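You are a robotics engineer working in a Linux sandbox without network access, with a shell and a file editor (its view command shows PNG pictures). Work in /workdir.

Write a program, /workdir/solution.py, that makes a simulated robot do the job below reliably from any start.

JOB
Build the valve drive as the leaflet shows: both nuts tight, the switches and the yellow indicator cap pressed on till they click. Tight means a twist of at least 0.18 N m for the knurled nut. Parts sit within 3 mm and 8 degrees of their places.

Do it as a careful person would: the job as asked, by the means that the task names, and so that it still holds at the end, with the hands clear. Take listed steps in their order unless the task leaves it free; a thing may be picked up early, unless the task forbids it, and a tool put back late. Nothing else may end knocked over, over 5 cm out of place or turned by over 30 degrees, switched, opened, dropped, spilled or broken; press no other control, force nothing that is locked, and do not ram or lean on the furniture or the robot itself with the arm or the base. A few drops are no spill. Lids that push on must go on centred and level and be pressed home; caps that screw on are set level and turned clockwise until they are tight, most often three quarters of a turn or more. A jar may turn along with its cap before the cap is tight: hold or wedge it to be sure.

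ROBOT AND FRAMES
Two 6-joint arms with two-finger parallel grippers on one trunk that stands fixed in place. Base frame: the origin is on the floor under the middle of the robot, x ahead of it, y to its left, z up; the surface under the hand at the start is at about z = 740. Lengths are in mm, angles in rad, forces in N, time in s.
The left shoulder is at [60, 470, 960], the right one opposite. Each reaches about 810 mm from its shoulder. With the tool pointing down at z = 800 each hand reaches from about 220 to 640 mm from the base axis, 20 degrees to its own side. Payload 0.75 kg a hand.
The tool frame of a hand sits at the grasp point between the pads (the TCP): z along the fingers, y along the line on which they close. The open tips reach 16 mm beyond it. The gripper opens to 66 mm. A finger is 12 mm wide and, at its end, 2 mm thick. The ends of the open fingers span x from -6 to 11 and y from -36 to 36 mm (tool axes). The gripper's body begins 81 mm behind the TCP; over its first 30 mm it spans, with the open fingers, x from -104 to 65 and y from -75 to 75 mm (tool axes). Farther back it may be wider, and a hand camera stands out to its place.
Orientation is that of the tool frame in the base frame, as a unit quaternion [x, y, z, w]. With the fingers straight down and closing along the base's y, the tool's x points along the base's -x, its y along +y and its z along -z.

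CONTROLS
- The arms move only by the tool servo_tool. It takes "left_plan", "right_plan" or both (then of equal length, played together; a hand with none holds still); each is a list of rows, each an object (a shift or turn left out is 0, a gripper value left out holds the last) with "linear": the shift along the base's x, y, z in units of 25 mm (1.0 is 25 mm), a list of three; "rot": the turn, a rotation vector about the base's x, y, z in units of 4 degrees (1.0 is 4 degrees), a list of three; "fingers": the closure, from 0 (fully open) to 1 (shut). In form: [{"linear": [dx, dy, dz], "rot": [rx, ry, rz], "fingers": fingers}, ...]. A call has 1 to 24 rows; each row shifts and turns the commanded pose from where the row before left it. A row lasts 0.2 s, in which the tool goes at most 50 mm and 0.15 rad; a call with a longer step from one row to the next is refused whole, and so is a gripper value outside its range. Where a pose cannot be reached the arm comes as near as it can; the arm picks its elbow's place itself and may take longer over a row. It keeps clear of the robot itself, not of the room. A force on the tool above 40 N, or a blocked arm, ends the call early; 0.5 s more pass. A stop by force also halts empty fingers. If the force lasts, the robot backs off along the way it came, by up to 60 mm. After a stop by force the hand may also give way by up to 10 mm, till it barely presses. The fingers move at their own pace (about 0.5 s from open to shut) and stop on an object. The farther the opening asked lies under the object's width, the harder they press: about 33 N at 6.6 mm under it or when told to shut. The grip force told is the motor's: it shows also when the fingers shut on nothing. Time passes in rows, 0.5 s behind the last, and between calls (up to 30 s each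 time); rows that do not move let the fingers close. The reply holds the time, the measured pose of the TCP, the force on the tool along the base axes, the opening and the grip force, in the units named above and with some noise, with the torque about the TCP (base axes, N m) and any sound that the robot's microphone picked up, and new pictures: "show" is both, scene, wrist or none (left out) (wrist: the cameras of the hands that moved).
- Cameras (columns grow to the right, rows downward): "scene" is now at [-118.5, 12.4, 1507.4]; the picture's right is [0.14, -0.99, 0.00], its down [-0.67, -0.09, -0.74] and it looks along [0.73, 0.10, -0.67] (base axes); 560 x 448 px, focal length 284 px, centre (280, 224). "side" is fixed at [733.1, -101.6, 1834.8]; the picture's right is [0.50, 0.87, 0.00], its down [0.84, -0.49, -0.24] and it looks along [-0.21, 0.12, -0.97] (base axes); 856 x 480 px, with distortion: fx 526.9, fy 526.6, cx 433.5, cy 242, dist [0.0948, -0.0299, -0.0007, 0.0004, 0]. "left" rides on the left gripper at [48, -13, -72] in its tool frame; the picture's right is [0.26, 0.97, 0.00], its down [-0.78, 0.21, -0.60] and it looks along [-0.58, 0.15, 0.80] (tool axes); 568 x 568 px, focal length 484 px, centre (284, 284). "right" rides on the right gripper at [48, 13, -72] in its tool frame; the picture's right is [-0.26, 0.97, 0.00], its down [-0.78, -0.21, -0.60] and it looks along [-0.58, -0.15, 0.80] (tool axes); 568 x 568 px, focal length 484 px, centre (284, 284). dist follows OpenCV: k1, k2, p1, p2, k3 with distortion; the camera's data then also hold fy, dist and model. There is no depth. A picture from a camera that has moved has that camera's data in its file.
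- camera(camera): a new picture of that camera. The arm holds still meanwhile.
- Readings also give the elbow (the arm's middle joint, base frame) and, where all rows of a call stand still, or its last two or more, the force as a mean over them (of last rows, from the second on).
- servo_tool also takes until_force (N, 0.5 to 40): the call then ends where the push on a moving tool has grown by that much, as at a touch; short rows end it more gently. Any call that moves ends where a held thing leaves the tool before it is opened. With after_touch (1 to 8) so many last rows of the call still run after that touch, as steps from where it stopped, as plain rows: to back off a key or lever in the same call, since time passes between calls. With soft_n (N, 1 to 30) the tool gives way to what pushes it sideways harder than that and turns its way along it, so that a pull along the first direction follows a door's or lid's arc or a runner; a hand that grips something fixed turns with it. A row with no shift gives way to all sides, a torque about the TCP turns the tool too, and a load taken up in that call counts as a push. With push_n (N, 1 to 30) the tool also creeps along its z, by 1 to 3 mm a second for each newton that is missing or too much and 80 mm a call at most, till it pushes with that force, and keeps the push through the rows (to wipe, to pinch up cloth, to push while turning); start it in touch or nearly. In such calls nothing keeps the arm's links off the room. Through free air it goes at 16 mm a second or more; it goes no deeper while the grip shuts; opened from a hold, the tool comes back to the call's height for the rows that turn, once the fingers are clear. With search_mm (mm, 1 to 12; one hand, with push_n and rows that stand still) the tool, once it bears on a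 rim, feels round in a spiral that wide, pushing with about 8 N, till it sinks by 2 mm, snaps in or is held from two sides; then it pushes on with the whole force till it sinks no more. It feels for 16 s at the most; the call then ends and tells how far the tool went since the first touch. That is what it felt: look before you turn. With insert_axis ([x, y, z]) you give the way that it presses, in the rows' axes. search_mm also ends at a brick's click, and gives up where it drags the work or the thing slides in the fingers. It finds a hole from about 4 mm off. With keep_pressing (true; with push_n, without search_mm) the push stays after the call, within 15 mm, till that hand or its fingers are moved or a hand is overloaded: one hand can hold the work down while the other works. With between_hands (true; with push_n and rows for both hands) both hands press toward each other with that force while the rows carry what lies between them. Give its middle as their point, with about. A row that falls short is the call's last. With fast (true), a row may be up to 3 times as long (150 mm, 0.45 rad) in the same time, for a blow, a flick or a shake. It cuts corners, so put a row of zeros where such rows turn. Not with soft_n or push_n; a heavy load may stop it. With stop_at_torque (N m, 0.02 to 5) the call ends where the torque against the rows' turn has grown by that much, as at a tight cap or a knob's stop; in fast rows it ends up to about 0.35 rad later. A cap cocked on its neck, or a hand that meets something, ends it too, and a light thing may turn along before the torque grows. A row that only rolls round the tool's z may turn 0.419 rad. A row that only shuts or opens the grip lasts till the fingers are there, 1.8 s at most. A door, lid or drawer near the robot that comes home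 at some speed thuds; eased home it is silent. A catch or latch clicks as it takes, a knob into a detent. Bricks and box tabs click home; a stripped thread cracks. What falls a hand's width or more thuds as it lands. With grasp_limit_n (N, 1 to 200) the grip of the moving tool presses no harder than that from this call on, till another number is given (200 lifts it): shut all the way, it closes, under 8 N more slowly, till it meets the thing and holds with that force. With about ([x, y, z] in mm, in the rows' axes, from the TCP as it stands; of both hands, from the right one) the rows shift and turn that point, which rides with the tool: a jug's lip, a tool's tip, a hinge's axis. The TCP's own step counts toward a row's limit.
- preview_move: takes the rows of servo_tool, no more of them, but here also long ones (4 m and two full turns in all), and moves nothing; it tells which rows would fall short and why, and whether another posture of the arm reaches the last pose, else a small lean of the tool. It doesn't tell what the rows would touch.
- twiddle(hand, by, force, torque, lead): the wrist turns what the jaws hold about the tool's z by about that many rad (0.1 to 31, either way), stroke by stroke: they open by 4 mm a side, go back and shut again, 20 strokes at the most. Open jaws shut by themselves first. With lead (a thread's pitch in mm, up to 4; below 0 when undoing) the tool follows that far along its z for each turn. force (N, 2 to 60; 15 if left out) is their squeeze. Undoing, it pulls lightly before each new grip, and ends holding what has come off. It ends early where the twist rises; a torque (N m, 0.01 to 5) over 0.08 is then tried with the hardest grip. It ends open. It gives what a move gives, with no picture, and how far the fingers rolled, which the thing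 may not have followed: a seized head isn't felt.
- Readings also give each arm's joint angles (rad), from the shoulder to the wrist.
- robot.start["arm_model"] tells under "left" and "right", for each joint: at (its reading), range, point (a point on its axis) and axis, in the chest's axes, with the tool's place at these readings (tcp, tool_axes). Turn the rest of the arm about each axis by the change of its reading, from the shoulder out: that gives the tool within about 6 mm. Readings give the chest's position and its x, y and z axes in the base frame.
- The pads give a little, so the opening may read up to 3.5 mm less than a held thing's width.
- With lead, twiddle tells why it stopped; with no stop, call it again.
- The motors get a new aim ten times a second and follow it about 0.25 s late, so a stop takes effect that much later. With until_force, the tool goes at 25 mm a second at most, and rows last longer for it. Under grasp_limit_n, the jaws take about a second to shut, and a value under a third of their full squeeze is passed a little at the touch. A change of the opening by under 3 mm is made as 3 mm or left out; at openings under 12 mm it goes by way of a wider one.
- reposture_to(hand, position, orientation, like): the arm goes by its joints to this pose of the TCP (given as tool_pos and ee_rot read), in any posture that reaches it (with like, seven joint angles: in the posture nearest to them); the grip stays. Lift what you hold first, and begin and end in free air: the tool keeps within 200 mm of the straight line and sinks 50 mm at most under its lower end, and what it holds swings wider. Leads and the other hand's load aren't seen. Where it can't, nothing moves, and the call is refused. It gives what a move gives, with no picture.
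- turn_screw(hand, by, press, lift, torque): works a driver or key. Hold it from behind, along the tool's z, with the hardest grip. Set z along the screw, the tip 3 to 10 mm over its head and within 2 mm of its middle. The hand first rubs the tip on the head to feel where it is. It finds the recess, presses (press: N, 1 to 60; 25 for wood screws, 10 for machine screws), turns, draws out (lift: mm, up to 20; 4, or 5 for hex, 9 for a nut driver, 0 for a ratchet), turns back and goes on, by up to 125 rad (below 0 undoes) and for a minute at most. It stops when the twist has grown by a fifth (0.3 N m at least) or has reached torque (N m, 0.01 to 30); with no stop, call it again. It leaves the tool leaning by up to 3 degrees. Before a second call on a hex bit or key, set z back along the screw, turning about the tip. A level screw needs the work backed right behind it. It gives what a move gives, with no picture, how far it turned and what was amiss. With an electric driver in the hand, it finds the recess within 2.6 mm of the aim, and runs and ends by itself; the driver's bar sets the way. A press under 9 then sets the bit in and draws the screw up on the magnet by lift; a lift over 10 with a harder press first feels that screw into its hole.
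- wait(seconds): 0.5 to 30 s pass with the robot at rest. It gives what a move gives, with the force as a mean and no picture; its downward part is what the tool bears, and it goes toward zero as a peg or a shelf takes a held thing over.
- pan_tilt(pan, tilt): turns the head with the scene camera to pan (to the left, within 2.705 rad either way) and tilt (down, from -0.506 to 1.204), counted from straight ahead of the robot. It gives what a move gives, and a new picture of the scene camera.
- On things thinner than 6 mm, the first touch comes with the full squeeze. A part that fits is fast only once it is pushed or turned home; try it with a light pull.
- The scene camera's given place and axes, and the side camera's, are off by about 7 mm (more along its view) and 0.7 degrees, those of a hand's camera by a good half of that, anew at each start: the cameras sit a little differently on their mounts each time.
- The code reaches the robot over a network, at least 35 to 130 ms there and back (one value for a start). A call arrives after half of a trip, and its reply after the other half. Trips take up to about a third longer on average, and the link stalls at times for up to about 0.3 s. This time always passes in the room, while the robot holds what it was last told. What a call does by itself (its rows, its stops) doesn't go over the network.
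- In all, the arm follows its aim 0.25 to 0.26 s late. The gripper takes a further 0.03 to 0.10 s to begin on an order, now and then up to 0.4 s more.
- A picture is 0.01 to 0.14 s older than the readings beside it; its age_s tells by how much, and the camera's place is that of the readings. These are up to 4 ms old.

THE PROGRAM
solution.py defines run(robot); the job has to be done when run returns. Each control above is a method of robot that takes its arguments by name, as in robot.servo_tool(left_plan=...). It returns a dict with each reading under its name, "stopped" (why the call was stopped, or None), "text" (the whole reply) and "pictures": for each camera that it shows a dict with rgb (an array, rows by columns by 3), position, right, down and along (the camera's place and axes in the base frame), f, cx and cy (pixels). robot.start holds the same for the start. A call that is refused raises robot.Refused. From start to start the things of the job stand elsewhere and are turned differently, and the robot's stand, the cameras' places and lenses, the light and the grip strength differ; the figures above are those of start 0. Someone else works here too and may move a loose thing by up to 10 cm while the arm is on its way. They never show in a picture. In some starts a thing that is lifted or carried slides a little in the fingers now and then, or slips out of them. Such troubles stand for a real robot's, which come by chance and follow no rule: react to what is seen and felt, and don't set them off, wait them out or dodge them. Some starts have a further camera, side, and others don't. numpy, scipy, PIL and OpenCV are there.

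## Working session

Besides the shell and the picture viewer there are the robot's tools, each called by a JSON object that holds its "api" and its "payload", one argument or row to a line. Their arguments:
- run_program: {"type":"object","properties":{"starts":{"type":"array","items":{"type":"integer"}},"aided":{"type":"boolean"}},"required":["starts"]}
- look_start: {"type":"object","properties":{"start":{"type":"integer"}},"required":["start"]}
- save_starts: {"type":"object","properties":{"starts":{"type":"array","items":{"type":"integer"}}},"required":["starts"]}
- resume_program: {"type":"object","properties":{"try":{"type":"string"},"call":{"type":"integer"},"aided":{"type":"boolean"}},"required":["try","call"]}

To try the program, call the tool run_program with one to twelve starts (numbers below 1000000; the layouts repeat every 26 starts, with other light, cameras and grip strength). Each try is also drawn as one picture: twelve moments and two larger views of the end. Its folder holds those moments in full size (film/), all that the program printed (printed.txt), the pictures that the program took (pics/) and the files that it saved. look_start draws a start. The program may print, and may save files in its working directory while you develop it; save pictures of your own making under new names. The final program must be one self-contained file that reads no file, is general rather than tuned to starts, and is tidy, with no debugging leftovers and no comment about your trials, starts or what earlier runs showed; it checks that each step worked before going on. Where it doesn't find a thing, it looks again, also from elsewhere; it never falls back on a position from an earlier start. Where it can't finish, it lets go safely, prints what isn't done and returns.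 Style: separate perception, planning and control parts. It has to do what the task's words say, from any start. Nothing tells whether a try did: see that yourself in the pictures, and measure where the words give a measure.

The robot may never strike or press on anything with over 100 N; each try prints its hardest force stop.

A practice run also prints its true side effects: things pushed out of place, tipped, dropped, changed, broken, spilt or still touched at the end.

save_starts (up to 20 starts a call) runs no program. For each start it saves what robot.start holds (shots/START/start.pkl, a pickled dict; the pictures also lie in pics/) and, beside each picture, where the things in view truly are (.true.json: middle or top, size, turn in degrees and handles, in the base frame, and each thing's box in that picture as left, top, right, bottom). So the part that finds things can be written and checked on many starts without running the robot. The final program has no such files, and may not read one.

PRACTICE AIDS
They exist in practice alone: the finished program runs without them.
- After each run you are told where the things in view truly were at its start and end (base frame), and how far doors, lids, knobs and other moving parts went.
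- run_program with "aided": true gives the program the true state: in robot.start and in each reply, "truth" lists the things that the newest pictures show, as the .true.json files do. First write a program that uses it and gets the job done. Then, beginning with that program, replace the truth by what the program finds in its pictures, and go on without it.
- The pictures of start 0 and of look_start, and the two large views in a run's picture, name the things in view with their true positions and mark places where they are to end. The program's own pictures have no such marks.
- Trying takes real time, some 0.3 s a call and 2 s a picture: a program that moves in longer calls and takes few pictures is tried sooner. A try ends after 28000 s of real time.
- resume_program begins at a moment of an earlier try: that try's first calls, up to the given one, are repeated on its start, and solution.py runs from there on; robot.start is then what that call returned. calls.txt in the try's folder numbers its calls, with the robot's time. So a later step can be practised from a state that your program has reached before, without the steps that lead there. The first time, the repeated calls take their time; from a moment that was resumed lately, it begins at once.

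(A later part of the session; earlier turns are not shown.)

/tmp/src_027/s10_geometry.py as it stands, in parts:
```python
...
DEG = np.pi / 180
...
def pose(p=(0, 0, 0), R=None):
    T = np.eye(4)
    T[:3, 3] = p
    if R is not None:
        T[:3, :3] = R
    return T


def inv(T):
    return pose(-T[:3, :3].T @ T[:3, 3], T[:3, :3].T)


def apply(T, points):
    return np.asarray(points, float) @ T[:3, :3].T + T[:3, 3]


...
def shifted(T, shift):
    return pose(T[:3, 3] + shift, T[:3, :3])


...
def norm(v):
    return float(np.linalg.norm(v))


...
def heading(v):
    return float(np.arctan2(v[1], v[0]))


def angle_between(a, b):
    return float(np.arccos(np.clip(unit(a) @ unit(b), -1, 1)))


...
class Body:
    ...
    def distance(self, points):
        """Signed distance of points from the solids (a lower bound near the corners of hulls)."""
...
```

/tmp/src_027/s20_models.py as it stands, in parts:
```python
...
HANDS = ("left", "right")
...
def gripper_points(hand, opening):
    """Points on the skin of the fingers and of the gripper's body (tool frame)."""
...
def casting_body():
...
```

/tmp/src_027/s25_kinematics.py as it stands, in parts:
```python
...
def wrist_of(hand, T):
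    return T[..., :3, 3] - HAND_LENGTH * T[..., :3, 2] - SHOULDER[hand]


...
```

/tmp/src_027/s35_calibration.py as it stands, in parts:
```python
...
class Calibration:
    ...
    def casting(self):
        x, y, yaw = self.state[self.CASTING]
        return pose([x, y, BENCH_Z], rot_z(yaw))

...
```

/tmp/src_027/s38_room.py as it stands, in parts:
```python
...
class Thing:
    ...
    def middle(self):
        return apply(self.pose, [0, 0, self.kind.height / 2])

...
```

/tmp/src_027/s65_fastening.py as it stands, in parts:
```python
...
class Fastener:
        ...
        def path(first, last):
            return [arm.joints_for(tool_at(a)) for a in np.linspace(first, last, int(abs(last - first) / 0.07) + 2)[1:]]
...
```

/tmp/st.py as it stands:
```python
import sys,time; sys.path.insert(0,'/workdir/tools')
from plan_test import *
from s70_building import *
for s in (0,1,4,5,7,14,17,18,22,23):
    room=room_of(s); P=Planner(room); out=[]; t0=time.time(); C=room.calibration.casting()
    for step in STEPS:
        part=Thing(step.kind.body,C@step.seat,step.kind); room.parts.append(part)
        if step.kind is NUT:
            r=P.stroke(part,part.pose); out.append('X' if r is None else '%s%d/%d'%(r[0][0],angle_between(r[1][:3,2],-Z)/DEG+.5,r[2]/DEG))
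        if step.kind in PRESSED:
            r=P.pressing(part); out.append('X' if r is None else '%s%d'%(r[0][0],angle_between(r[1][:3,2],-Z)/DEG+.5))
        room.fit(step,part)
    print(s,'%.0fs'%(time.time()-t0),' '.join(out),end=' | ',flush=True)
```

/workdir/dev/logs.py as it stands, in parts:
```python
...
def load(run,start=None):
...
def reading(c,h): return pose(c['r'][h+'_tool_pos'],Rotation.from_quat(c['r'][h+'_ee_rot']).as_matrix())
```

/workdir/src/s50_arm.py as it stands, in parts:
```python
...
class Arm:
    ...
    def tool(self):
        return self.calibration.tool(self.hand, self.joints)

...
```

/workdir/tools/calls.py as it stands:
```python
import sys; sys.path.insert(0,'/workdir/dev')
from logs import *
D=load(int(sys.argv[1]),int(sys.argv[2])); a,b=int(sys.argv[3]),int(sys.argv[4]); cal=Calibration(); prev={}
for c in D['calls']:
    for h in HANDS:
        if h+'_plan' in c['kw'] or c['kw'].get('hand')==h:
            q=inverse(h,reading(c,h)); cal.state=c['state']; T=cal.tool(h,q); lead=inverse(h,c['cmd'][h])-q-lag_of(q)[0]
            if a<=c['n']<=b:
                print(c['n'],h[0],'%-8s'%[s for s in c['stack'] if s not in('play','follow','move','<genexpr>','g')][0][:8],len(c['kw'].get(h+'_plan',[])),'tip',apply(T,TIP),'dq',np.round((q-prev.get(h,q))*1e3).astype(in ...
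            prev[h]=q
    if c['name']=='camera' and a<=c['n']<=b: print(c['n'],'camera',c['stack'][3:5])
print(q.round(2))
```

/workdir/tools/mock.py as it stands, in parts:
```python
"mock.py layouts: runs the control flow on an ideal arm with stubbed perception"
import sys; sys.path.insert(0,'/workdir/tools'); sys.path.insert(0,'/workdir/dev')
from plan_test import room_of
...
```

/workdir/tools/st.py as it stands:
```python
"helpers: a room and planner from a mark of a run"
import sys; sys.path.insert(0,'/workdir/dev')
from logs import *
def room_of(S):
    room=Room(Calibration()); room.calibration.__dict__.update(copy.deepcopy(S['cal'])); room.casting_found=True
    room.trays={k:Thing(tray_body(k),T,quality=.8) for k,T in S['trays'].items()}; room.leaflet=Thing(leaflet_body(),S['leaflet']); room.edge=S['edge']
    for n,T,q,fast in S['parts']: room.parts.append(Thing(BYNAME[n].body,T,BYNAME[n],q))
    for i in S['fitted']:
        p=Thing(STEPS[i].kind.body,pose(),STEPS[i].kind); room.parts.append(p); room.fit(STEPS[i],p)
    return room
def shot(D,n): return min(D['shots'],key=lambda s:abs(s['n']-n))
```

View /tmp/m.png

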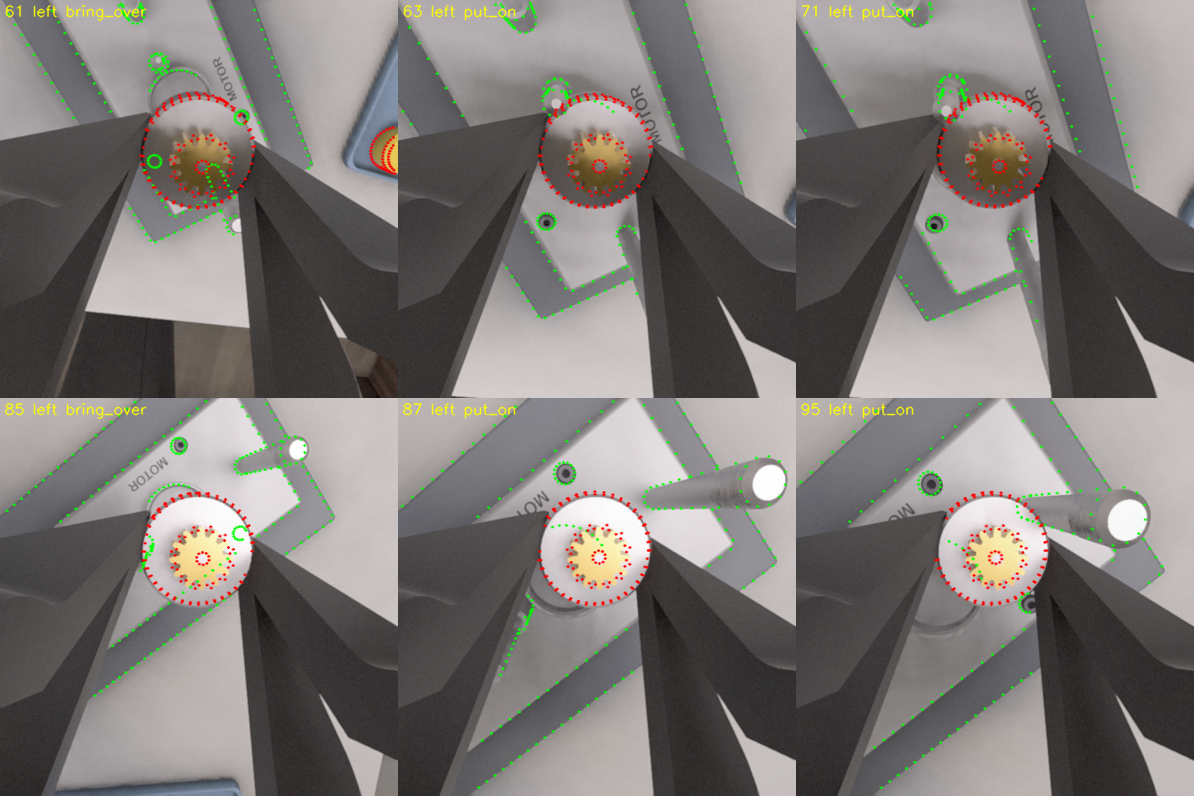

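```bash
cd /workdir && grep -n "def gripper_points" -B40 -A32 src/s20_models.py; cat > /tmp/a.py <<'E'
import sys; sys.path.insert(0,'/workdir/tools')
from st import *
D=load(27,97)
for n in (63,71,87,95):
    sh=shot(D,n); nxt=D['shots'][D['shots'].index(sh)+1] if False else None
    i=[k for k,s in enumerate(D['shots']) if s['n']==sh['n']][0]; cal=D['shots'][i+1]['cal']
    T=cal.tool(sh['h'],sh['joints']); C=cal.casting()
    print(n,'lean',angle_between(T[:3,2],-Z)/DEG,[ (apply(inv(T)@C,p)).round(1) for p in ([-96,0,95],[-34,0,81],[-10,0,81])])
    f,b=gripper_points('left',28); body=casting_body()
    for nm,p in(('f',f),('b',b)):
        d=body.distance(apply(inv(C)@T,p)); print(nm,d.min(),p[np.argmin(d)],len(p))
    S=shifted(T,-20*Z); d=body.distance(apply(inv(C)@S,f)); print('down',d.min(),f[np.argmin(d)])
E
python3 /tmp/a.py
```

```text
10-TIP = np.array([4.2, 0.0, 16.0])         # middle of the fingertips in the tool frame
11-
12-
13-def nominal_mount(hand):
14-    along = unit(np.array([-0.5766, -0.1529 * SIDE[hand], 0.8026]))
15-    right = unit(np.cross(along, Z))
16-    return pose([48.3, 12.94 * SIDE[hand], -72.0], np.c_[right, np.cross(along, right), along])
17-
18-
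19-def finger_point(side, opening, x, back, out=0.0):
20-    """A point of a finger, back mm behind its tip and out mm outside its inner face."""
21-    return (x, side * (opening / 2 + 0.088 * back + out), TIP[2] - back)
22-
23-
24-def fingers_body(opening):
25-    body = Body()
26-    for side in (-1, 1):
27-        def at(x, back, out=0.0):
28-            return finger_point(side, opening, x, back, out)
29-        body.line(at(9.2, 0), at(-0.8, 0), 8, 1.5)
30-        body.line(at(-0.8, 0), at(-17.8, 50), 24)
31-        body.line(at(9.2, 0), at(19.2, 50), 16, 0.5)
32-        body.line(at(9.2, 0, 1.6), at(19.2, 50, 18.6), 24)
33-        body.line(at(3.1, 18), at(8.8, 46), 12, 0.5)
34-        body.line(at(3.1, 18), at(-6.6, 46), 12, 0.5)
35-    return body
36-
37-
38-def finger_solids(opening):
39-    body = Body()
40-    for side in (-1, 1):
41-        def section(xs, back, thick):
42-            return [finger_point(side, opening, x, back, out) for x in xs for out in (0, thick)]
43-        body.hull(section((-0.8, 9.2), 0, 1.6) + section((-26.3, 24.2), 75, 27))
44-        body.hull(section((10, 21.5), 59, 23) + section((10, 29), 64, 26)
45-                  + section((10, 33), 72, 28) + section((10, 33), 85, 28))
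46-    return body
47-
48-
49-@functools.lru_cache(64)
50:def gripper_points(hand, opening):
51-    """Points on the skin of the fingers and of the gripper's body (tool frame)."""
52-    fingers, body = [], []
53-    for side in (-1, 1):
54-        for back in (0, 3, 7, 12, 18, 24, 30, 36, 43, 50, 57, 64, 72):
55-            front, width, thick = 9.2 + 0.33 * back, 10 + 0.67 * back, 1.6 + 0.34 * back
56-            fingers += [finger_point(side, opening, front, back, out) for out in np.linspace(0, thick, 2 + back // 20)]
57-            fingers += [finger_point(side, opening, front - width * share ** 1.4, back, out)
58-                        for share in np.linspace(0, 1, 3 + back // 24)[1:] for out in (0, thick)]
59-    rail = (-24, 34), (-75, 75), (-104, -80)
60-    camera = (38, 64), (13 * SIDE[hand] - 13, 13 * SIDE[hand] + 13), (-97, -71)
61-    bracket = (-108, -58), (-26, 26), (-140, -99)
62-    for xs, ys, zs in (rail, camera, bracket):
63-        grid = [np.linspace(a, b, int((b - a) / 13) + 1) for a, b in (xs, ys)]
64-        body += [(x, y, z) for x in grid[0] for y in grid[1] for z in zs if z == zs[1] or x in xs or y in ys]
65-    return np.array(fingers), np.array(body)
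66-
67-
68-# The casting's frame lies on the bench under its middle, with x toward the output wheel.
69-BENCH_Z = 740.0
70-DECK = 24.0
71-MOTOR_X, PIN_X, BUSH_X, POST_X = -55.0, (-34.0, -10.0, 17.0), 47.0, (-96.0, 96.0)
72-SHOULDERS = (45.0, 52.0, 59.0)
73-RING_TOP, PIN_TOP, BUSH_TOP, POST_TOP = 29.0, 81.0, 65.0, 95.0
74-TRAY_FLOOR, TRAY_RIM, RIB_TOP, TUBE_TOP, PLATE = 5.0, 9.0, 14.5, 20.4, 4.8
75-SWITCH_X, SWITCH_Y = 13.0, 16.3
76-LABEL_X, LABEL_Y = (-85.0, -25.3), (-20.3, -13.9)
77-
78-
79-def casting_body():
80-    body = Body()
81-    body.box((-124.6, 124.6), (-54.7, 54.7), (0, 13.3))
82-    body.rectangle((-124.6, 124.6), (-54.7, 54.7), 13.3, (50, 24))
63 lean 17.355426881910606 [array([-21.4,  27.5, -32.2]), array([ 21. , -11.6,  -5.5]), array([ 39. , -26.5,  -0.3])]
f 2.7372401538477282 [  9.2 -14.   16. ] 238
b 47.99548866518465 [-24.   20.5 -80. ] 141
down 1.2372401538477282 [  9.2 -14.   16. ]
71 lean 16.332816968100058 [array([-22.7,  25.2, -36.4]), array([ 21.6, -12.4, -10.7]), array([ 40.3, -26.7,  -6. ])]
f 1.906535180690346 [ 11.5 -14.6   9. ] 238
b 43.725605973035236 [-24.   20.5 -80. ] 141
down -0.021435058148469466 [ -0.8 -15.6  16. ]
87 lean 22.836267837736443 [array([ 36.1,  19.9, -14.7]), array([-14.5, -18.1, -20. ]), array([-32. , -32.9, -27.1])]
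f 2.508981975365998 [-13.  -17.2 -20. ] 238
b 54.47703723740043 [-24.  -47.7 -80. ] 141
down -0.8306891905225835 [-13.  -17.2 -20. ]
95 lean 21.30947338348288 [array([ 32.4,  11.1, -26. ]), array([-19. , -26.1, -30.4]), array([-36.9, -40.6, -37.1])]
f 2.890799915749021 [ 9.2 14.  16. ] 238
b 46.512079186674946 [ 38.   0. -71.] 141
down -0.9367201335367135 [ -1.8 -14.3  13. ]
```

```bash
cd /workdir && python3 tools/relerr.py 27 94 575 670 | cut -c1-170; python3 tools/shots.py 27 94 584,586,588,598,627,663 0.7 3;  python3 tools/calls.py 27 94 209 222 | cut -c1-250
```

```text
584 r switch ['pick', 'bring'] true [  6.2 351.6  39. ] err [-7.7  1.  -0.9] tilt 90 91.3 [28.0, 12.0, 19.0]
586 r switch ['look_down', 'bring_over'] true [ 15.2  16.5 131. ] err [-1.9 -1.7 -0.7] tilt 1 6.6 [28.0, 12.0, 19.0]
588 r switch ['look_down', 'bring_over'] true [ 14.9  21.6 129. ] err [-2.1 -5.9 -1.4] tilt 7 1.0 [28.0, 12.0, 19.0]
590 r switch ['look_down', 'bring_over'] true [ 17.   25.3 129. ] err [-2.3 -5.9 -2.2] tilt 8 0.5 [28.0, 12.0, 19.0]
592 r switch ['look_down', 'put_on'] true [ 14.4  23.5 105. ] err [-1.4 -4.6 -1.6] tilt 8 0.5 [28.0, 12.0, 19.0]
598 r switch ['look_down', 'put_on'] true [ 13.7  22.3 106. ] err [-0.8 -4.3 -1.3] tilt 8 0.1 [28.0, 12.0, 19.0]
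604 r switch ['look_down', 'put_on'] true [ 14.5  19.4 106. ] err [-1.4 -4.5 -1.6] tilt 8 0.1 [28.0, 12.0, 19.0]
609 r switch ['look_down', 'put_on'] true [ 14.7  22.6 103. ] err [-1.3 -3.8 -1.5] tilt 8 0.7 [28.0, 12.0, 19.0]
615 r switch ['look_down', 'put_on'] true [ 14.   21.3 108. ] err [-0.9 -4.  -1.6] tilt 9 0.4 [28.0, 12.0, 19.0]
621 r switch ['look_down', 'put_on'] true [ 13.5  19.1 108. ] err [-2.1 -5.8 -1. ] tilt 9 0.1 [28.0, 12.0, 19.0]
627 r switch ['look_down', 'put_on'] true [ 15.4  23.8 107. ] err [-1.2 -4.2 -0.9] tilt 9 0.1 [28.0, 12.0, 19.0]
633 r switch ['look_down', 'put_on'] true [ 12.5  23.  105. ] err [-0.9 -4.3 -1.1] tilt 9 0.2 [28.0, 12.0, 19.0]
658 r switch ['pick', 'bring'] true [136.  106.8  34. ] err [-3.5  1.2 -0.2] tilt 90 90.4 [28.0, 12.0, 19.0]
661 r switch ['look_down', 'bring_over'] true [ 13.5  19.1 132. ] err [-1.5  0.3  1.2] tilt 1 0.4 [28.0, 12.0, 19.0]
209 l settle   1 tip [460.6 -97.3 749.6] dq [ 2 -1 -3 -2  3  4] lead [ 2 20 -4  7 -9 -6] F [-9 13  3] 60.9  
210 l grip     1 tip [460.  -98.8 750.2] dq [  0   1  -2  11  -3 -13] lead [ 2 19 -2 -4 -7  7] F [-2  2  2] 51.4  
211 l pick     6 tip [459.  -97.2 774.4] dq [  0 -47   7 -10  51  12] lead [  1 -18   2   5  -7  -5] F [ 13 -14  -8] 51.4  
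212 camera ['pick', 'bring']
213 l travel   11 tip [451.8 -85.1 796.4] dq [ -2 -60  19 -12 103  12] lead [-186 -482  669 -589 -196  978] F [-6  7 -2] 51.4 stopped in row 4 (left hand): the force on the tool passed its limit a 
214 l free_han 5 tip [450.4 -84.3 818.7] dq [  1 -32 -15  -4  54  11] lead [ -2 -20 -17   1   3  -5] F [ 2 -3 -8] 51.4  
215 l sync     0 tip [450.1 -83.6 817.2] dq [-1  0  4  2 -2 -4] lead [ -1 -20 -21  -2   5  -1] F [-1  1 -3] 51.4  
216 l travel   24 tip [443.4 -70.4 821.9] dq [ -4 -24   9  -6  81   8] lead [-656 -208  742 -873  102 2221] F [ 6 -6 -1] 51.4 stopped in row 3 (left hand): the force on the tool passed its limit a 
217 l free_han 5 tip [442.4 -70.  845.2] dq [  2 -20 -42  -8  71  13] lead [ -3 -24  -9   6  -4  -9] F [ 3 -4 -7] 51.4  
218 l sync     0 tip [442.8 -70.4 844.9] dq [ 0  0  1  1 -4  0] lead [ -2 -25 -10   4   0  -9] F [  8 -11  -1] 51.4  
219 l travel   24 tip [544.7 462.1 769.6] dq [-656 -216  787 -856   32 2203] lead [-1 18  0 -9  4  3] F [ 1 -1  1] 51.4  
220 l travel   2 tip [544.7 462.4 768.9] dq [-1  1  0 -1 -2  1] lead [-1 17  0 -8  6  2] F [-1 -1  1] 51.4  
221 camera ['set_down', 'free_hands']
222 l set_down 3 tip [545.2 462.2 752.9] dq [  1  40 -11 -13 -16  25] lead [  3  15  -5 -13   1   7] F [-7  1  2] 51.4  
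[-0.1 -0.4  2.1  0.1  1.4 -0.1]
```

View /tmp/m.png

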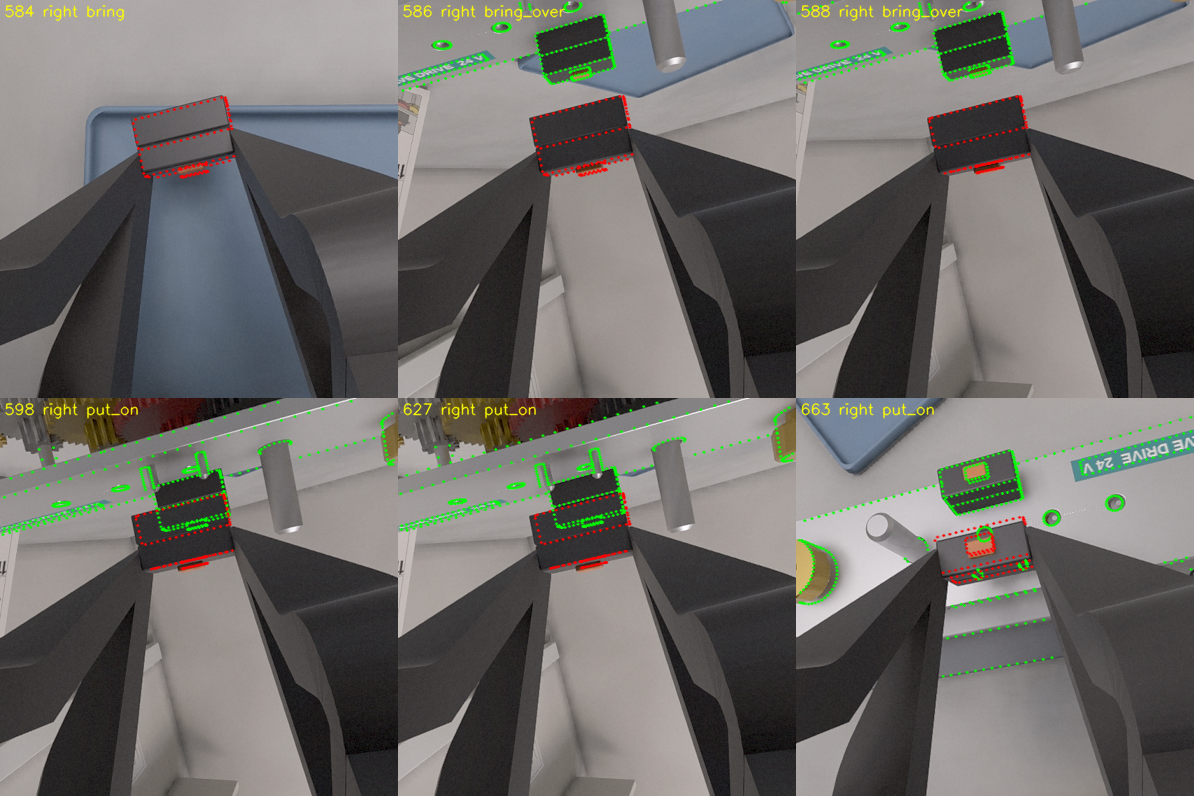

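```bash
cd /workdir && cat > /tmp/a.py <<'E'
import sys; sys.path.insert(0,'/workdir/tools')
from st import *
D=load(27,94)
for c in D['calls']:
    if c['n'] in (213,216): print(c['r']['text'][:600]); print([ (np.round(r['linear'],2).tolist(),np.round(r['rot'],2).tolist()) for r in c['kw']['left_plan']][:6])
S=D['marks'][213]; room=room_of(S); print(room.calibration.casting()[:3,3],heading(room.calibration.casting()[:3,0])/DEG)
for p in room.parts: print(p.kind.name,p.middle.round(),round(heading(p.pose[:3,0])/DEG))
print({k:t.pose[:3,3] for k,t in room.trays.items()})
E
python3 /tmp/a.py; python3 tools/shots.py 27 94 205,212,221 0.7 3; cat runs/027_start94/printed.txt | tail
```

```text
time_s: 299.7
left_tool_pos: [457.2, -77.7, 814.1]
left_ee_rot: [0.484, 0.834, -0.147, 0.221]
left_force: [-6.2, 6.9, -1.6]
left_wrist_torque: [0.05, -0.02, 0.02]
left_gripper_width: 51.4
left_gripper_force: 33.2
left_joint angles: [0.913, 1.021, 0.0, 0.82, 0.145, 0.778, -0.216]
left_elbow: [234.9, 243.0, 1066.0]
right_tool_pos: [300.3, -477.9, 1011.4]
right_ee_rot: [-0.031, 0.999, 0.01, 0.013]
right_force: [0.3, -1.1, 1.3]
right_wrist_torque: [0.01, 0.23, -0.01]
right_gripper_width: 66.1
right_gripper_force: 0.2
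right_joint angles: [-0.051, -0.394, 0.0, 2.129, 0.021, 1.384, -0.115]
right_elbo
[([-0.11, 0.1, 1.77], [-0.03, 0.01, -0.06]), ([-0.18, 0.21, 1.75], [-0.02, 0.0, -0.04]), ([0.49, 0.93, 0.31], [0.21, 0.15, 1.45]), ([0.66, 1.23, -0.14], [0.19, 0.13, 1.96]), ([0.57, 1.35, -0.11], [0.09, 0.05, 1.97]), ([0.45, 1.46, -0.09], [-0.02, -0.03, 1.98])]
time_s: 304.4
left_tool_pos: [448.5, -64.7, 839.8]
left_ee_rot: [0.488, 0.842, -0.135, 0.186]
left_force: [5.5, -5.5, -1.0]
left_wrist_torque: [0.16, 0.05, 0.0]
left_gripper_width: 51.4
left_gripper_force: 32.7
left_joint angles: [0.909, 0.967, 0.0, 0.817, 0.138, 0.913, -0.202]
left_elbow: [232.0, 248.0, 1082.1]
right_tool_pos: [300.3, -477.9, 1011.3]
right_ee_rot: [-0.031, 0.999, 0.01, 0.013]
right_force: [0.4, -0.6, 1.3]
right_wrist_torque: [0.03, 0.15, 0.02]
right_gripper_width: 66.1
right_gripper_force: 0.1
right_joint angles: [-0.051, -0.394, 0.0, 2.129, 0.021, 1.384, -0.115]
right_elbow:
[([-0.15, 0.16, 1.72], [-0.08, -0.05, -0.07]), ([-0.22, 0.27, 1.7], [-0.07, -0.06, -0.07]), ([0.3, 0.73, 0.62], [0.18, 0.29, 0.98]), ([0.7, 1.07, -0.21], [0.35, 0.54, 1.83]), ([0.64, 1.1, -0.19], [0.32, 0.48, 1.85]), ([0.57, 1.14, -0.17], [0.29, 0.41, 1.87])]
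[522.2 112.5 740. ] 163.94687699984325
green cam [ 558. -146.  749.] 151
orange cam [501. -56. 749.] 55
indicator cap [ 539. -233.  752.] -42
nut [552. -55. 752.] 0
top plate [451. -82. 801.] 119
switch [ 427. -222.  751.] 103
nut [395. -73. 747.] 0
switch [ 354. -125.  746.] 124
{'left': array([506.9, 376.7, 740. ]), 'right': array([ 508.3, -145. ,  740. ])}
fitted 15 setbacks 4 1271s cpu 117 MB 255 
```

View /tmp/m.png

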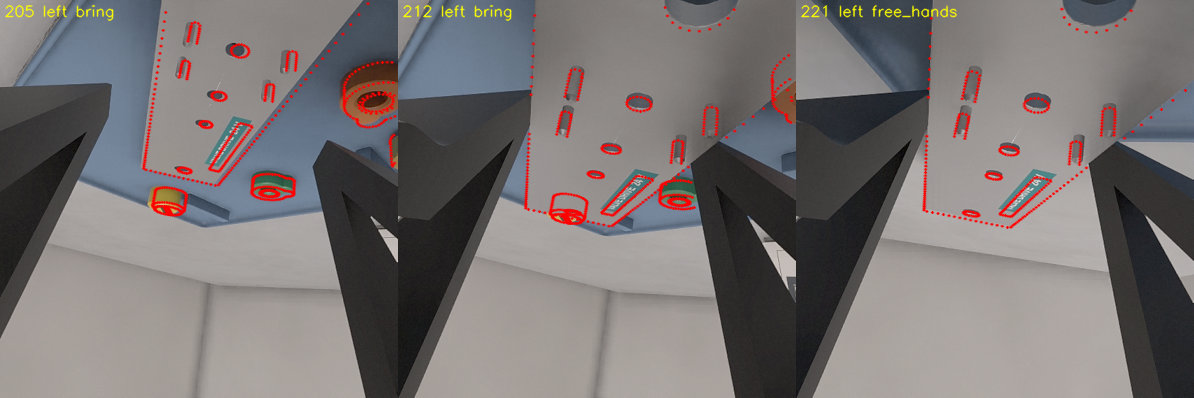

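```bash
cd /workdir && cat > /tmp/a.py <<'E'
import sys; sys.path.insert(0,'/workdir/tools')
from st import *
import glob,re
for r in sorted(glob.glob('runs/02[5-7]_start*')):
    run,s=int(r[5:8]),int(r.split('start')[1])
    try: D=load(run,s)
    except Exception as e: continue
    for c in D['calls']:
        st=c['r'].get('stopped') if 'r' in c and c['r'] else None
        if st and 'force' in st and 'travel' in c['stack']: print(r,c['n'],c['stack'][2:6],st[:330])
E
python3 /tmp/a.py
```

```text
runs/027_start94 213 ['travel', 'bring_over', 'put_on', 'bring'] stopped in row 4 (left hand): the force on the tool passed its limit at 40 N (the readings are from after the stop); the commanded pose is now the measured one
runs/027_start94 216 ['travel', 'set_down', 'free_hands', 'carry_out'] stopped in row 3 (left hand): the force on the tool passed its limit at 40 N (the readings are from after the stop); the commanded pose is now the measured one
```

```bash
cd /workdir && sed -n 1,82p src/s25_kinematics.py; cat > /tmp/a.py <<'E'
import sys; sys.path.insert(0,'/workdir/tools')
from st import *
import glob,re
rows=[]
for r in sorted(glob.glob('runs/027_start*')):
    run,s=int(r[5:8]),int(r.split('start')[1])
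    D=load(run,s); prev={}
    for c in D['calls']:
        for h in HANDS:
            if h+'_plan' in c['kw'] and 'travel' in c['stack'] and h in prev:
                p=c['kw'][h+'_plan']
                rows.append((norm(wrist_of(h,prev[h])),p[0]['linear'][2]*25,s,c['n'],bool(c['r']['stopped'])))
            if h+'_tool_pos' in c['r']: prev[h]=reading(c,h)
rows.sort(reverse=True)
print(len(rows))
for r in [r for r in rows if r[1]>30][:25]: print(np.round(r[:2]),r[2:])
print([r for r in rows if r[4]])
E
python3 /tmp/a.py
```

```text
from s20_models import *  # LINK

# =====================================================================================
# Kinematics of the arms (joints: base, shoulder, elbow, forearm roll, wrist pitch, wrist roll)
# =====================================================================================

SHOULDER = {"left": np.array([60.0, 470.0, 960.0]), "right": np.array([60.0, -470.0, 960.0])}
UPPER_ARM = np.array([60.0, 0.0, 300.0])
FOREARM, HAND_LENGTH = 300.0, 199.5
REACH = 598.0            # farthest useful distance of the wrist from the shoulder
BODY_FRONT, BODY_TOP = 186.0, 842.0      # the robot's own body, with a margin
OUTERMOST = np.array([(64, 26, -71), (64, -26, -71), (64, 26, -97), (64, -26, -97), (34, 75, -80), (34, -75, -80),
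                      (-24, 75, -80), (-24, -75, -80), (-108, 26, -99), (-108, -26, -99), (-108, 26, -140),
                      (-108, -26, -140), (30, 35, -140), (30, -35, -140), (35, 0, -180), (35, 0, -225)], float)
STIFFNESS = np.array([72.0, 280.0, 240.0, 46.0, 95.0, 10.4]) * 1e3      # N mm / rad


def forward(hand, q, with_jacobian=False):
    side = SIDE[hand]
    base = rot_z(side * q[0])
    upper = base @ rot_y(q[1])
    fore = upper @ rot_y(q[2])
    rolled = fore @ rot_z(side * q[3])
    R = rolled @ rot_y(q[4]) @ rot_z(side * q[5])
    elbow = SHOULDER[hand] + upper @ UPPER_ARM
    wrist = elbow + FOREARM * fore[:, 2]
    T = pose(wrist + HAND_LENGTH * R[:, 2], R)
    if not with_jacobian:
        return T
    axes = np.array([side * Z, base[:, 1], base[:, 1], side * fore[:, 2], rolled[:, 1], side * R[:, 2]])
    pivots = np.array([SHOULDER[hand], SHOULDER[hand], elbow, wrist, wrist, wrist])
    return T, np.vstack([np.cross(axes, T[:3, 3] - pivots).T, axes.T])


def wrist_of(hand, T):
    return T[..., :3, 3] - HAND_LENGTH * T[..., :3, 2] - SHOULDER[hand]


def inverse(hand, T):
    """Joint angles, elbow up, of one pose or a stack of them; out of reach the arm is stretched."""
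    side, upper, offset = SIDE[hand], norm(UPPER_ARM), np.arctan2(UPPER_ARM[0], UPPER_ARM[2])
    x, y, z = np.moveaxis(wrist_of(hand, T), -1, 0)
    bend = np.arccos(np.clip((x * x + y * y + z * z - upper ** 2 - FOREARM ** 2) / (2 * upper * FOREARM), -1, 1))
    shoulder = np.arctan2(np.hypot(x, y), z) - offset
    shoulder = shoulder - np.arctan2(FOREARM * np.sin(bend), upper + FOREARM * np.cos(bend))
    base, pitch = np.arctan2(y, x)[..., None], (shoulder + bend + offset)[..., None]
    radial = np.cos(base) * T[..., 0, :3] + np.sin(base) * T[..., 1, :3]
    across = np.cos(base) * T[..., 1, :3] - np.sin(base) * T[..., 0, :3]
    below = np.cos(pitch) * radial - np.sin(pitch) * T[..., 2, :3]
    along = np.sin(pitch) * radial + np.cos(pitch) * T[..., 2, :3]
    return np.stack([side * base[..., 0], shoulder, bend + offset, side * np.arctan2(across[..., 2], below[..., 2]),
                     np.arccos(np.clip(along[..., 2], -1, 1)), side * np.arctan2(along[..., 1], -along[..., 0])], -1)


def lag_of(q):
    """How far each joint's command has to lead it: for its sag, and either way for its friction."""
    upper, fore, hand = np.sin(np.cumsum(q[[1, 2, 4]]))
    sag = [0, -10.8 - 12.3 * upper - 4.6 * fore - 10.9 * hand, -0.8 - 1.1 * upper - 6 * fore + 9.5 * hand,
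           0, 0.3 + 1.2 * hand, 0]
    friction = [0.5 + 3.3 * abs(upper), 9 + 10.5 * abs(upper), 6.9, 3.9, 2.6, 2.7]
    return np.array(sag) * 1e-3, np.array(friction) * 1e-3


def bearing(hand, point):
    return heading(point[:2] - SHOULDER[hand][:2])


def tool_axes(azimuth, lean=0.0):
    """Fingers down and leaning toward the azimuth, with the camera behind and below them."""
    return rot_z(azimuth) @ rot_y(np.pi - lean)


def strain(hand, T, offsets, limit):
    """0 for an easy posture, more near the arm's limits, its singular wrist or the robot's body, infinite beyond."""
    q = inverse(hand, T) - offsets
    reach = np.linalg.norm(wrist_of(hand, T), axis=-1)
    corners = spread_out(T, OUTERMOST)
    off_body = np.maximum(corners[..., 0] - BODY_FRONT, corners[..., 2] - BODY_TOP).min(-1)
    shares = np.stack([1 + (reach - REACH) / np.where(reach < REACH, 23, 15), (q[..., 1] - 1.1) / 0.09,
                       (q[..., 2] - 2.35) / 0.3, (np.abs(q[..., 3]) - 0.8) / 1.0, (0.55 - q[..., 4]) / 0.3,
                       (q[..., 4] - 1.85) / 0.25, (np.abs(q[..., 5]) - 2.0) / 0.8, (30 - off_body) / 22])
    return np.where(shares.max(0) <= limit, (np.maximum(shares, 0) ** 2).sum(0), np.inf)
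1299
[592.  35.] (96, 1005, False)
[589.  43.] (85, 358, False)
[589.  34.] (94, 536, False)
[588.  36.] (96, 188, False)
[584.  41.] (96, 59, False)
[583.  42.] (90, 228, False)
[582.  37.] (97, 81, False)
[581.  42.] (97, 169, False)
[581.  36.] (97, 538, False)
[581.  43.] (94, 219, False)
[580.  45.] (90, 189, False)
[580.  43.] (102, 138, False)
[579.  44.] (94, 213, True)
[578.  43.] (94, 216, True)
[578.  44.] (93, 599, False)
[577.  43.] (97, 678, False)
[577.  43.] (97, 84, False)
[576.  40.] (87, 599, False)
[575.  42.] (85, 186, False)
[575.  42.] (102, 86, False)
[575.  44.] (99, 401, False)
[575.  41.] (85, 70, False)
[575.  42.] (98, 201, False)
[574.  42.] (85, 81, False)
[573.  41.] (102, 179, False)
[(578.5248159132105, 44.18236081976568, 94, 213, True), (577.7059555294512, 43.0902489373907, 94, 216, True), (550.9238899710346, 44.23665946658173, 85, 365, True)]
```

```bash
cd /workdir && awk '$1>=604 && $1<=645' runs/027_start81/notes.txt | cut -c1-150 | head -50; echo; awk '$1>=675 && $1<=715' runs/027_start97/notes.txt | cut -c1-150 | head -50
```

```text
604 1034s in hand 0.65 [-0.7 -0.5  0.5  0.6  0.8 -1. ] 21.80
604 1034s casting 0 True 0.72 162.82 [-0.3 -0.1  0.1  0.   0.1  0.1]
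606 1036s aim 0 [-1.2 -0.4 24.8 -1.  -0.3 -0.1]
607 1038s lower 13.70 [-0.1 -0.1 17.3 -0.2  0.1 -0.1] [11.9 15.9 -0.9] 
608 1040s helped [ 0.2 -1.5 11.5 -0.4  0.2 -0.2] [3.7 3.8 5.7]
609 1041s lower 5.70 [ 0.   0.1  6.1 -0.1  0.1 -0.2] [-1.8 -2.5  2.8] 
610 1042s lower -2.00 [-0.2  0.1  0.3  0.1  0.3 -0.2] [1.4 2.2 3.6] 
614 1046s casting 0 True 0.64 214.04 [-0.2  0.1  0.4  0.   0.  -0.1]
614 1046s seen 0.79 [-0.3  0.7 -0.4  0.3 -0.4 17.2]
616 1049s casting 4 False 0.68 479.80 [ 0.7  0.2 -0.   0.1 -0.3 -0.1]
616 1049s casting 18 False 0.68 479.86 [ 0.7  0.2 -0.   0.1 -0.4 -0.1]
618 1052s casting 4 False 0.68 548.26 [ 1.1  0.3 -0.4  0.  -0.5 -0.3]
618 1052s casting 18 False 0.68 547.37 [ 1.1  0.3 -0.4  0.  -0.5 -0.3]
620 1055s casting 4 False 0.72 513.22 [ 0.6  0.8  0.4  0.1 -0.4 -0.2]
620 1055s casting 18 False 0.72 513.25 [ 0.6  0.8  0.4  0.1 -0.4 -0.2]
624 1065s casting 0 True 0.73 385.92 [-0.2  0.3 -1.2  0.   0.1  0. ]
624 1065s seen 0.82 [-0.3  0.1 -0.5 -0.1 -0.1 15.4]
624 1065s SETBACK the orange cam is not in its place
626 1067s casting 4 False 0.68 475.97 [-1.5  0.3  0.5  0.1  0.2  0. ]
626 1067s casting 18 False 0.68 475.42 [-1.5  0.3  0.5  0.1  0.2  0. ]
628 1070s casting 4 True 0.74 580.73 [-1.   0.1  0.2  0.2 -0.2 -0. ]
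628 1070s transfer left True lean 20.10 [509.3  29.9 833.8]
630 1072s look [ 2.   0.8 -0.2 -0.1 -0.2  1.9] 0.82
633 1077s closed 25.80 27.20 [ 0.9 -0.4  1.5  0.1 -0.4 -0.1]
635 1078s in hand 0.65 [-0.9  0.4  0.9 -0.2 -0.3 -0.4] 25.80
637 1080s in hand 0.67 [-0.5  0.2  0.2  0.2  1.8 -0.5] 25.80
637 1080s casting 0 True 0.75 90.11 [ 1.9  0.6 -0.3  0.  -0.   0. ]
638 1082s lower 26.70 [-0.1  0.2 25.9 -0.3  0.1 -0.1] [ 14.8 -13.2  -1. ] 
639 1082s in hand 0.62 [-0.6  0.2  0.4  0.3 -0.3 -0.7] 25.80
639 1082s casting 0 True 0.73 124.02 [ 0.3  0.  -0.1 -0.   0.  -0. ]
641 1085s aim 0 [-0.6 -0.4 24.6  0.7 -1.6 -0. ]
642 1087s lower 13.70 [-0.1  0.5 13.2  0.2  0.1 -0.1] [-10.9   9.6  -0.9] 
643 1088s lower 5.70 [-0.3  0.9  4.8  0.4 -0.2  0.2] [ 2.1 -1.2  3.7] 
644 1089s lower -2.00 [ 0.9  1.2  0.2  0.4 -0.4  0.2] [-1.   2.2  3.5] 

675 1126s closed 21.80 23.00 [ 0.2  1.1 -1.5  0.4  0.   0.3]
677 1127s in hand 0.65 [-1.2  0.2 -0.5  0.4  1.1  0.2] 21.80
679 1130s in hand 0.69 [-1.3  0.2 -0.1  0.5  1.5  0.5] 21.80
679 1130s casting 0 True 0.61 95.86 [ 1.3  0.5 -1.5 -0.1  0.1  0.3]
680 1133s lower 35.70 [-0.7  0.3 36.   0.3 -0.1 -0.2] [ 1.4 -1.4  2.7] 
681 1133s in hand 0.55 [-1.4  0.2  0.3  1.2  0.3  0.8] 21.80
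681 1133s casting 0 True 0.57 114.44 [-0.4  0.4 -0.1 -0.1  0.1 -0. ]
682 1134s aim 0 [-0.2 -0.7 35.3 -0.4 -0.  -0.2]
683 1136s lower 22.70 [-0.4  0.1 22.8 -0.1 -0.  -0.2] [ 1.4 -0.5  2.4] 
684 1137s lower 14.70 [-0.6 -0.1 15.3 -0.3 -0.2 -0.2] [ 1.7 -2.6  3. ] 
685 1138s lower -2.00 [-0.8 -0.4  0.1 -0.3 -0.2 -0.3] [ 1.4 -2.9  5.1] 
689 1144s casting 0 True 0.64 194.02 [-0.1  0.3  0.5 -0.   0.2 -0.1]
689 1144s seen 0.73 [ -0.4   0.4  -0.8  -0.7  -0.5 -17.5]
691 1146s casting 4 False 0.65 390.89 [-1.   0.9  1.7 -0.2  0.1 -0.2]
691 1146s casting 18 False 0.65 390.93 [-1.   0.9  1.7 -0.2  0.1 -0.2]
693 1149s casting 4 False 0.63 466.24 [-1.   0.5  1.4 -0.2 -0.1 -0.2]
693 1149s casting 18 False 0.62 465.04 [-1.   0.5  1.4 -0.3 -0.1 -0.2]
695 1152s casting 4 False 0.66 475.56 [-0.6  1.   1.1 -0.2  0.2 -0.3]
695 1152s casting 18 False 0.66 475.41 [-0.6  1.   1.1 -0.2  0.2 -0.3]
697 1155s casting 0 True 0.60 285.38 [-0.2  0.8 -0.5  0.1  0.2  0.2]
697 1155s seen 0.78 [ -0.5   0.8  -1.   -0.1  -0.2 -14.4]
697 1155s SETBACK the green cam is not in its place
699 1158s casting 4 False 0.66 394.18 [-0.8  0.5  1.9 -0.2  0.  -0.4]
699 1158s casting 18 False 0.66 394.00 [-0.8  0.5  1.9 -0.2  0.  -0.4]
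701 1160s casting 4 False 0.63 475.72 [-1.2 -0.5  1.8 -0.3 -0.2 -0.3]
701 1160s casting 18 False 0.63 475.93 [-1.2 -0.5  1.8 -0.3 -0.2 -0.3]
703 1163s casting 4 False 0.67 475.22 [-0.2  0.4  1.7 -0.3  0.1 -0.4]
703 1163s casting 18 False 0.67 475.51 [-0.2  0.4  1.7 -0.3  0.1 -0.4]
703 1163s transfer left True lean 20.20 [533.8  56.1 824.3]
705 1168s look [-0.5 -0.4  0.6 -0.3 -0.4 -3.6] 0.73
708 1172s closed 21.80 23.00 [ 0.1 -0.2  0.8  0.2 -0.2 -0.2]
710 1174s in hand 0.65 [-0.6  0.1 -0.3  0.5  1.8  0.9] 21.80
712 1176s in hand 0.63 [-0.7  0.1 -0.2 -0.   1.6  1. ] 21.80
712 1176s casting 0 True 0.60 116.04 [ 0.1 -0.2 -0.2 -0.  -0.   0. ]
713 1178s lower 35.70 [-1.2 -0.2 38.  -0.1  0.1  0.2] [ 1.6 -1.5  4.3] 
714 1178s in hand 0.65 [-0.7  0.2 -0.2  0.4  1.5  1. ] 21.80
714 1178s casting 0 True 0.59 112.88 [-0.4  0.2  0.1 -0.  -0.  -0. ]
715 1179s aim 0 [-0.7 -0.6 36.4 -0.5  0.2  0.1]
```

```bash
cd /workdir && awk '$1>=314 && $1<=345' runs/027_start93/notes.txt | cut -c1-150 | head -50; echo; awk '$1>=527 && $1<=556' runs/027_start90/notes.txt | cut -c1-150 | head -50
```

```text
314 429s in hand 0.71 [-4.7 -1.6  2.3  1.4  8.9 -2.1] 24.40
316 435s in hand 0.73 [ 0.9 -2.2  7.6 -0.5  2.7  0.9] 24.40
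316 435s casting 0 True 0.78 20.63 [-0.3  0.  -0.6 -0.   0.   0.1]
318 437s in hand 0.71 [-0.1 -0.1  0.2  0.  -0.  -0. ] 24.40
318 437s casting 0 True 0.80 12.44 [-0.2 -0.  -0.2 -0.  -0.   0.1]
319 439s lower 13.00 [ 1.1  1.7 12.1 -0.1 -0.2 -0.3] [0.9 0.8 2.8] 
320 439s in hand 0.71 [-0.4 -0.   0.6 -0.  -0.   0. ] 24.40
320 439s casting 0 True 0.66 40.68 [ 0.9 -0.3 -0.4 -0.  -0.  -0.2]
322 441s aim 0 [ 0.   0.7 12.7  0.1  0.2 -0.1]
323 442s lower 0.00 [-1.3  0.3 -1.2 -0.   0.2 -0.2] [ -9.7 -11.6   3.9] 
327 446s casting 0 False 0.55 21.06 [-0.5 -0.1 -0.5  0.   0.1  0.1]
327 446s casting 8 False 0.56 20.97 [-3.1 -0.5  0.3  0.  -0.   0.3]
327 446s seen 0.27 [ -0.7  -0.7  17.5 -13.8   0.9  -0.1]
329 450s casting 4 True 0.84 316.21 [-0.2  0.5  0.5  0.   0.1 -0.1]
333 458s casting 0 True 0.76 124.70 [-0.3 -0.8 -0.3 -0.1  0.  -0.2]
333 458s seen 0.52 [ 8.1 -5.7 -3.2 22.8 27.9  5.8]
333 458s SETBACK the nut is not in its place
335 461s casting 4 True 0.78 380.66 [-0.2  0.   0.5 -0.2  0.1  0.1]
335 461s transfer left False lean 52.23 [605.2  23.2 830.5]
337 470s look [ 0.1 -2.   2.1  1.5  6.8  1.2] 0.84
341 475s closed 23.10 26 [-0.7 -0.9  1.  -0.2  0.  -0.3]
343 477s in hand 0.73 [0.3 0.1 2.6 0.6 1.7 0.2] 23.10

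529 907s look [-1.7 -1.1  0.7  0.1 -0.3 -1.2] 0.76
533 911s at grasp [ 3.1  2.5  3.   0.6 -0.2  0.5] [10.1  6.8 11.1]
534 913s SETBACK the fingers did not get round the switch
536 916s casting 4 True 0.74 558.41 [-0.9  1.  -0.4  0.2  0.2  0.3]
536 916s transfer right False lean 38.63 [ 415.2 -298.6  746.4]
538 922s look [ 0.7 -0.7 -0.1  0.2  0.4 -0.4] 0.71
542 926s at grasp [ 2.2  2.6  3.5  0.9 -0.4  0.6] [ 9.   6.6 14.6]
543 928s SETBACK the fingers did not get round the switch
545 931s casting 4 True 0.74 547.53 [ 0.2  0.5  0.2  0.1 -0.   0. ]
545 931s transfer right False lean 13.80 [ 415.8 -299.2  746.3]
547 935s look [ 0.4  0.4 -0.9 -1.4  0.5  0.4] 0.77
551 940s closed 27.10 28 [ 0.5 -0.3 -0.2 -0.2  0.3 -0. ]
553 942s in hand 0.84 [ 1.2  0.  -0.9  0.1 -0.2  0.1] 27.10
555 945s in hand 0.82 [ 1.2  0.  -1.   0.1 -0.3  0.1] 27.10
```

```bash
cd /workdir && awk '$1>=303 && $1<=314' runs/027_start93/notes.txt | cut -c1-150; python3 tools/relerr.py 27 93 305 330 | cut -c1-170; python3 tools/shots.py 27 93 308,314,316,318,320,327 0.7 3; grep -n "def fit_part" -A28 src/s42_spotting.py
```

```text
306 417s casting 0 True 0.96 58.32 [ 0.  -0.1 -0.1 -0.   0.  -0. ]
306 417s seen 0.79 [-0.7  0.2 -0.2 -0.1  0.  -0.1]
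306 417s == nut
306 417s transfer right True lean 47.70 [ 539.9 -298.8  752.1]
308 423s look [ 3.2 -6.2  0.   0.3  0.5  0. ] 0.70
312 428s closed 24.40 26 [ 0.5 -0.3 -1.3  0.3 -0.  -0.5]
314 429s in hand 0.71 [-4.7 -1.6  2.3  1.4  8.9 -2.1] 24.40
314 r nut ['pick', 'bring'] true [150.4 230.4  39. ] err [-5.9 -3.4  1.9] tilt 1 9.7 [26.0, 26.0, 14.0]
316 r nut ['look_down', 'bring_over'] true [-89.5  -5.7 126. ] err [-10.1   7.   -3.9] tilt 8 3.2 [26.0, 26.0, 14.0]
318 r nut ['look_down', 'bring_over'] true [-85.9  -5.8 132. ] err [-10.2   7.   -3.3] tilt 11 0.2 [26.0, 26.0, 14.0]
56:def fit_part(picture, kind, expected, covariance, rng, keep=2):
57-    """A part's fit near its expected pose (camera frame); the agreement also reflects its colours."""
58-    def judge(fit):
59-        match = colour_match(picture, kind, fit.pose)
60-        if kind in (MOTOR, *GEARS[1:], WHEEL):      # their teeth blur, but their colours are telling
61-            return fit.agreement ** 0.5 * min(1.0, 0.1 + match * (1.0 if kind is WHEEL else 1.5 if kind is MOTOR else 1.3))
62-        return fit.agreement * min(1.0, 0.25 + match * (1.6 if kind is SWITCH else 1.25))
63-    fit = locate(picture, kind.body, expected, covariance, rng, keep, judge)
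64-    if not kind.copies:
65-        fit.pose = fit.pose @ pose(R=rot_z(heading(fit.pose[:3, :3].T @ expected[:3, 0])))
66-    return fit
67-
68-
69-class LevelMap:
70-    """The picture laid out flat on a level plane of the room."""
71-
72-    def __init__(self, picture, z):
73-        self.picture, self.z = picture, z
74-        corners = picture.on_level([(u, v) for u in (0, picture.width) for v in (0, picture.height)], z)[:, :2]
75-        below = picture.camera[:2, 3]
76-        self.low, high = np.maximum(corners.min(0), below - 450), np.minimum(corners.max(0), below + 450)
77-        xs, ys = (np.arange(a, b, MAP_PITCH) for a, b in zip(self.low, high))
78-        grid = np.stack(np.broadcast_arrays(xs[None], ys[:, None], z), -1)
79-        self.pixels = picture.project(apply(inv(picture.camera), grid)).astype(np.float32)
80-
81-    def of(self, image):
82-        return cv2.remap(image, self.pixels[..., 0], self.pixels[..., 1], cv2.INTER_LINEAR)
83-
84-    def point(self, column_row):
```

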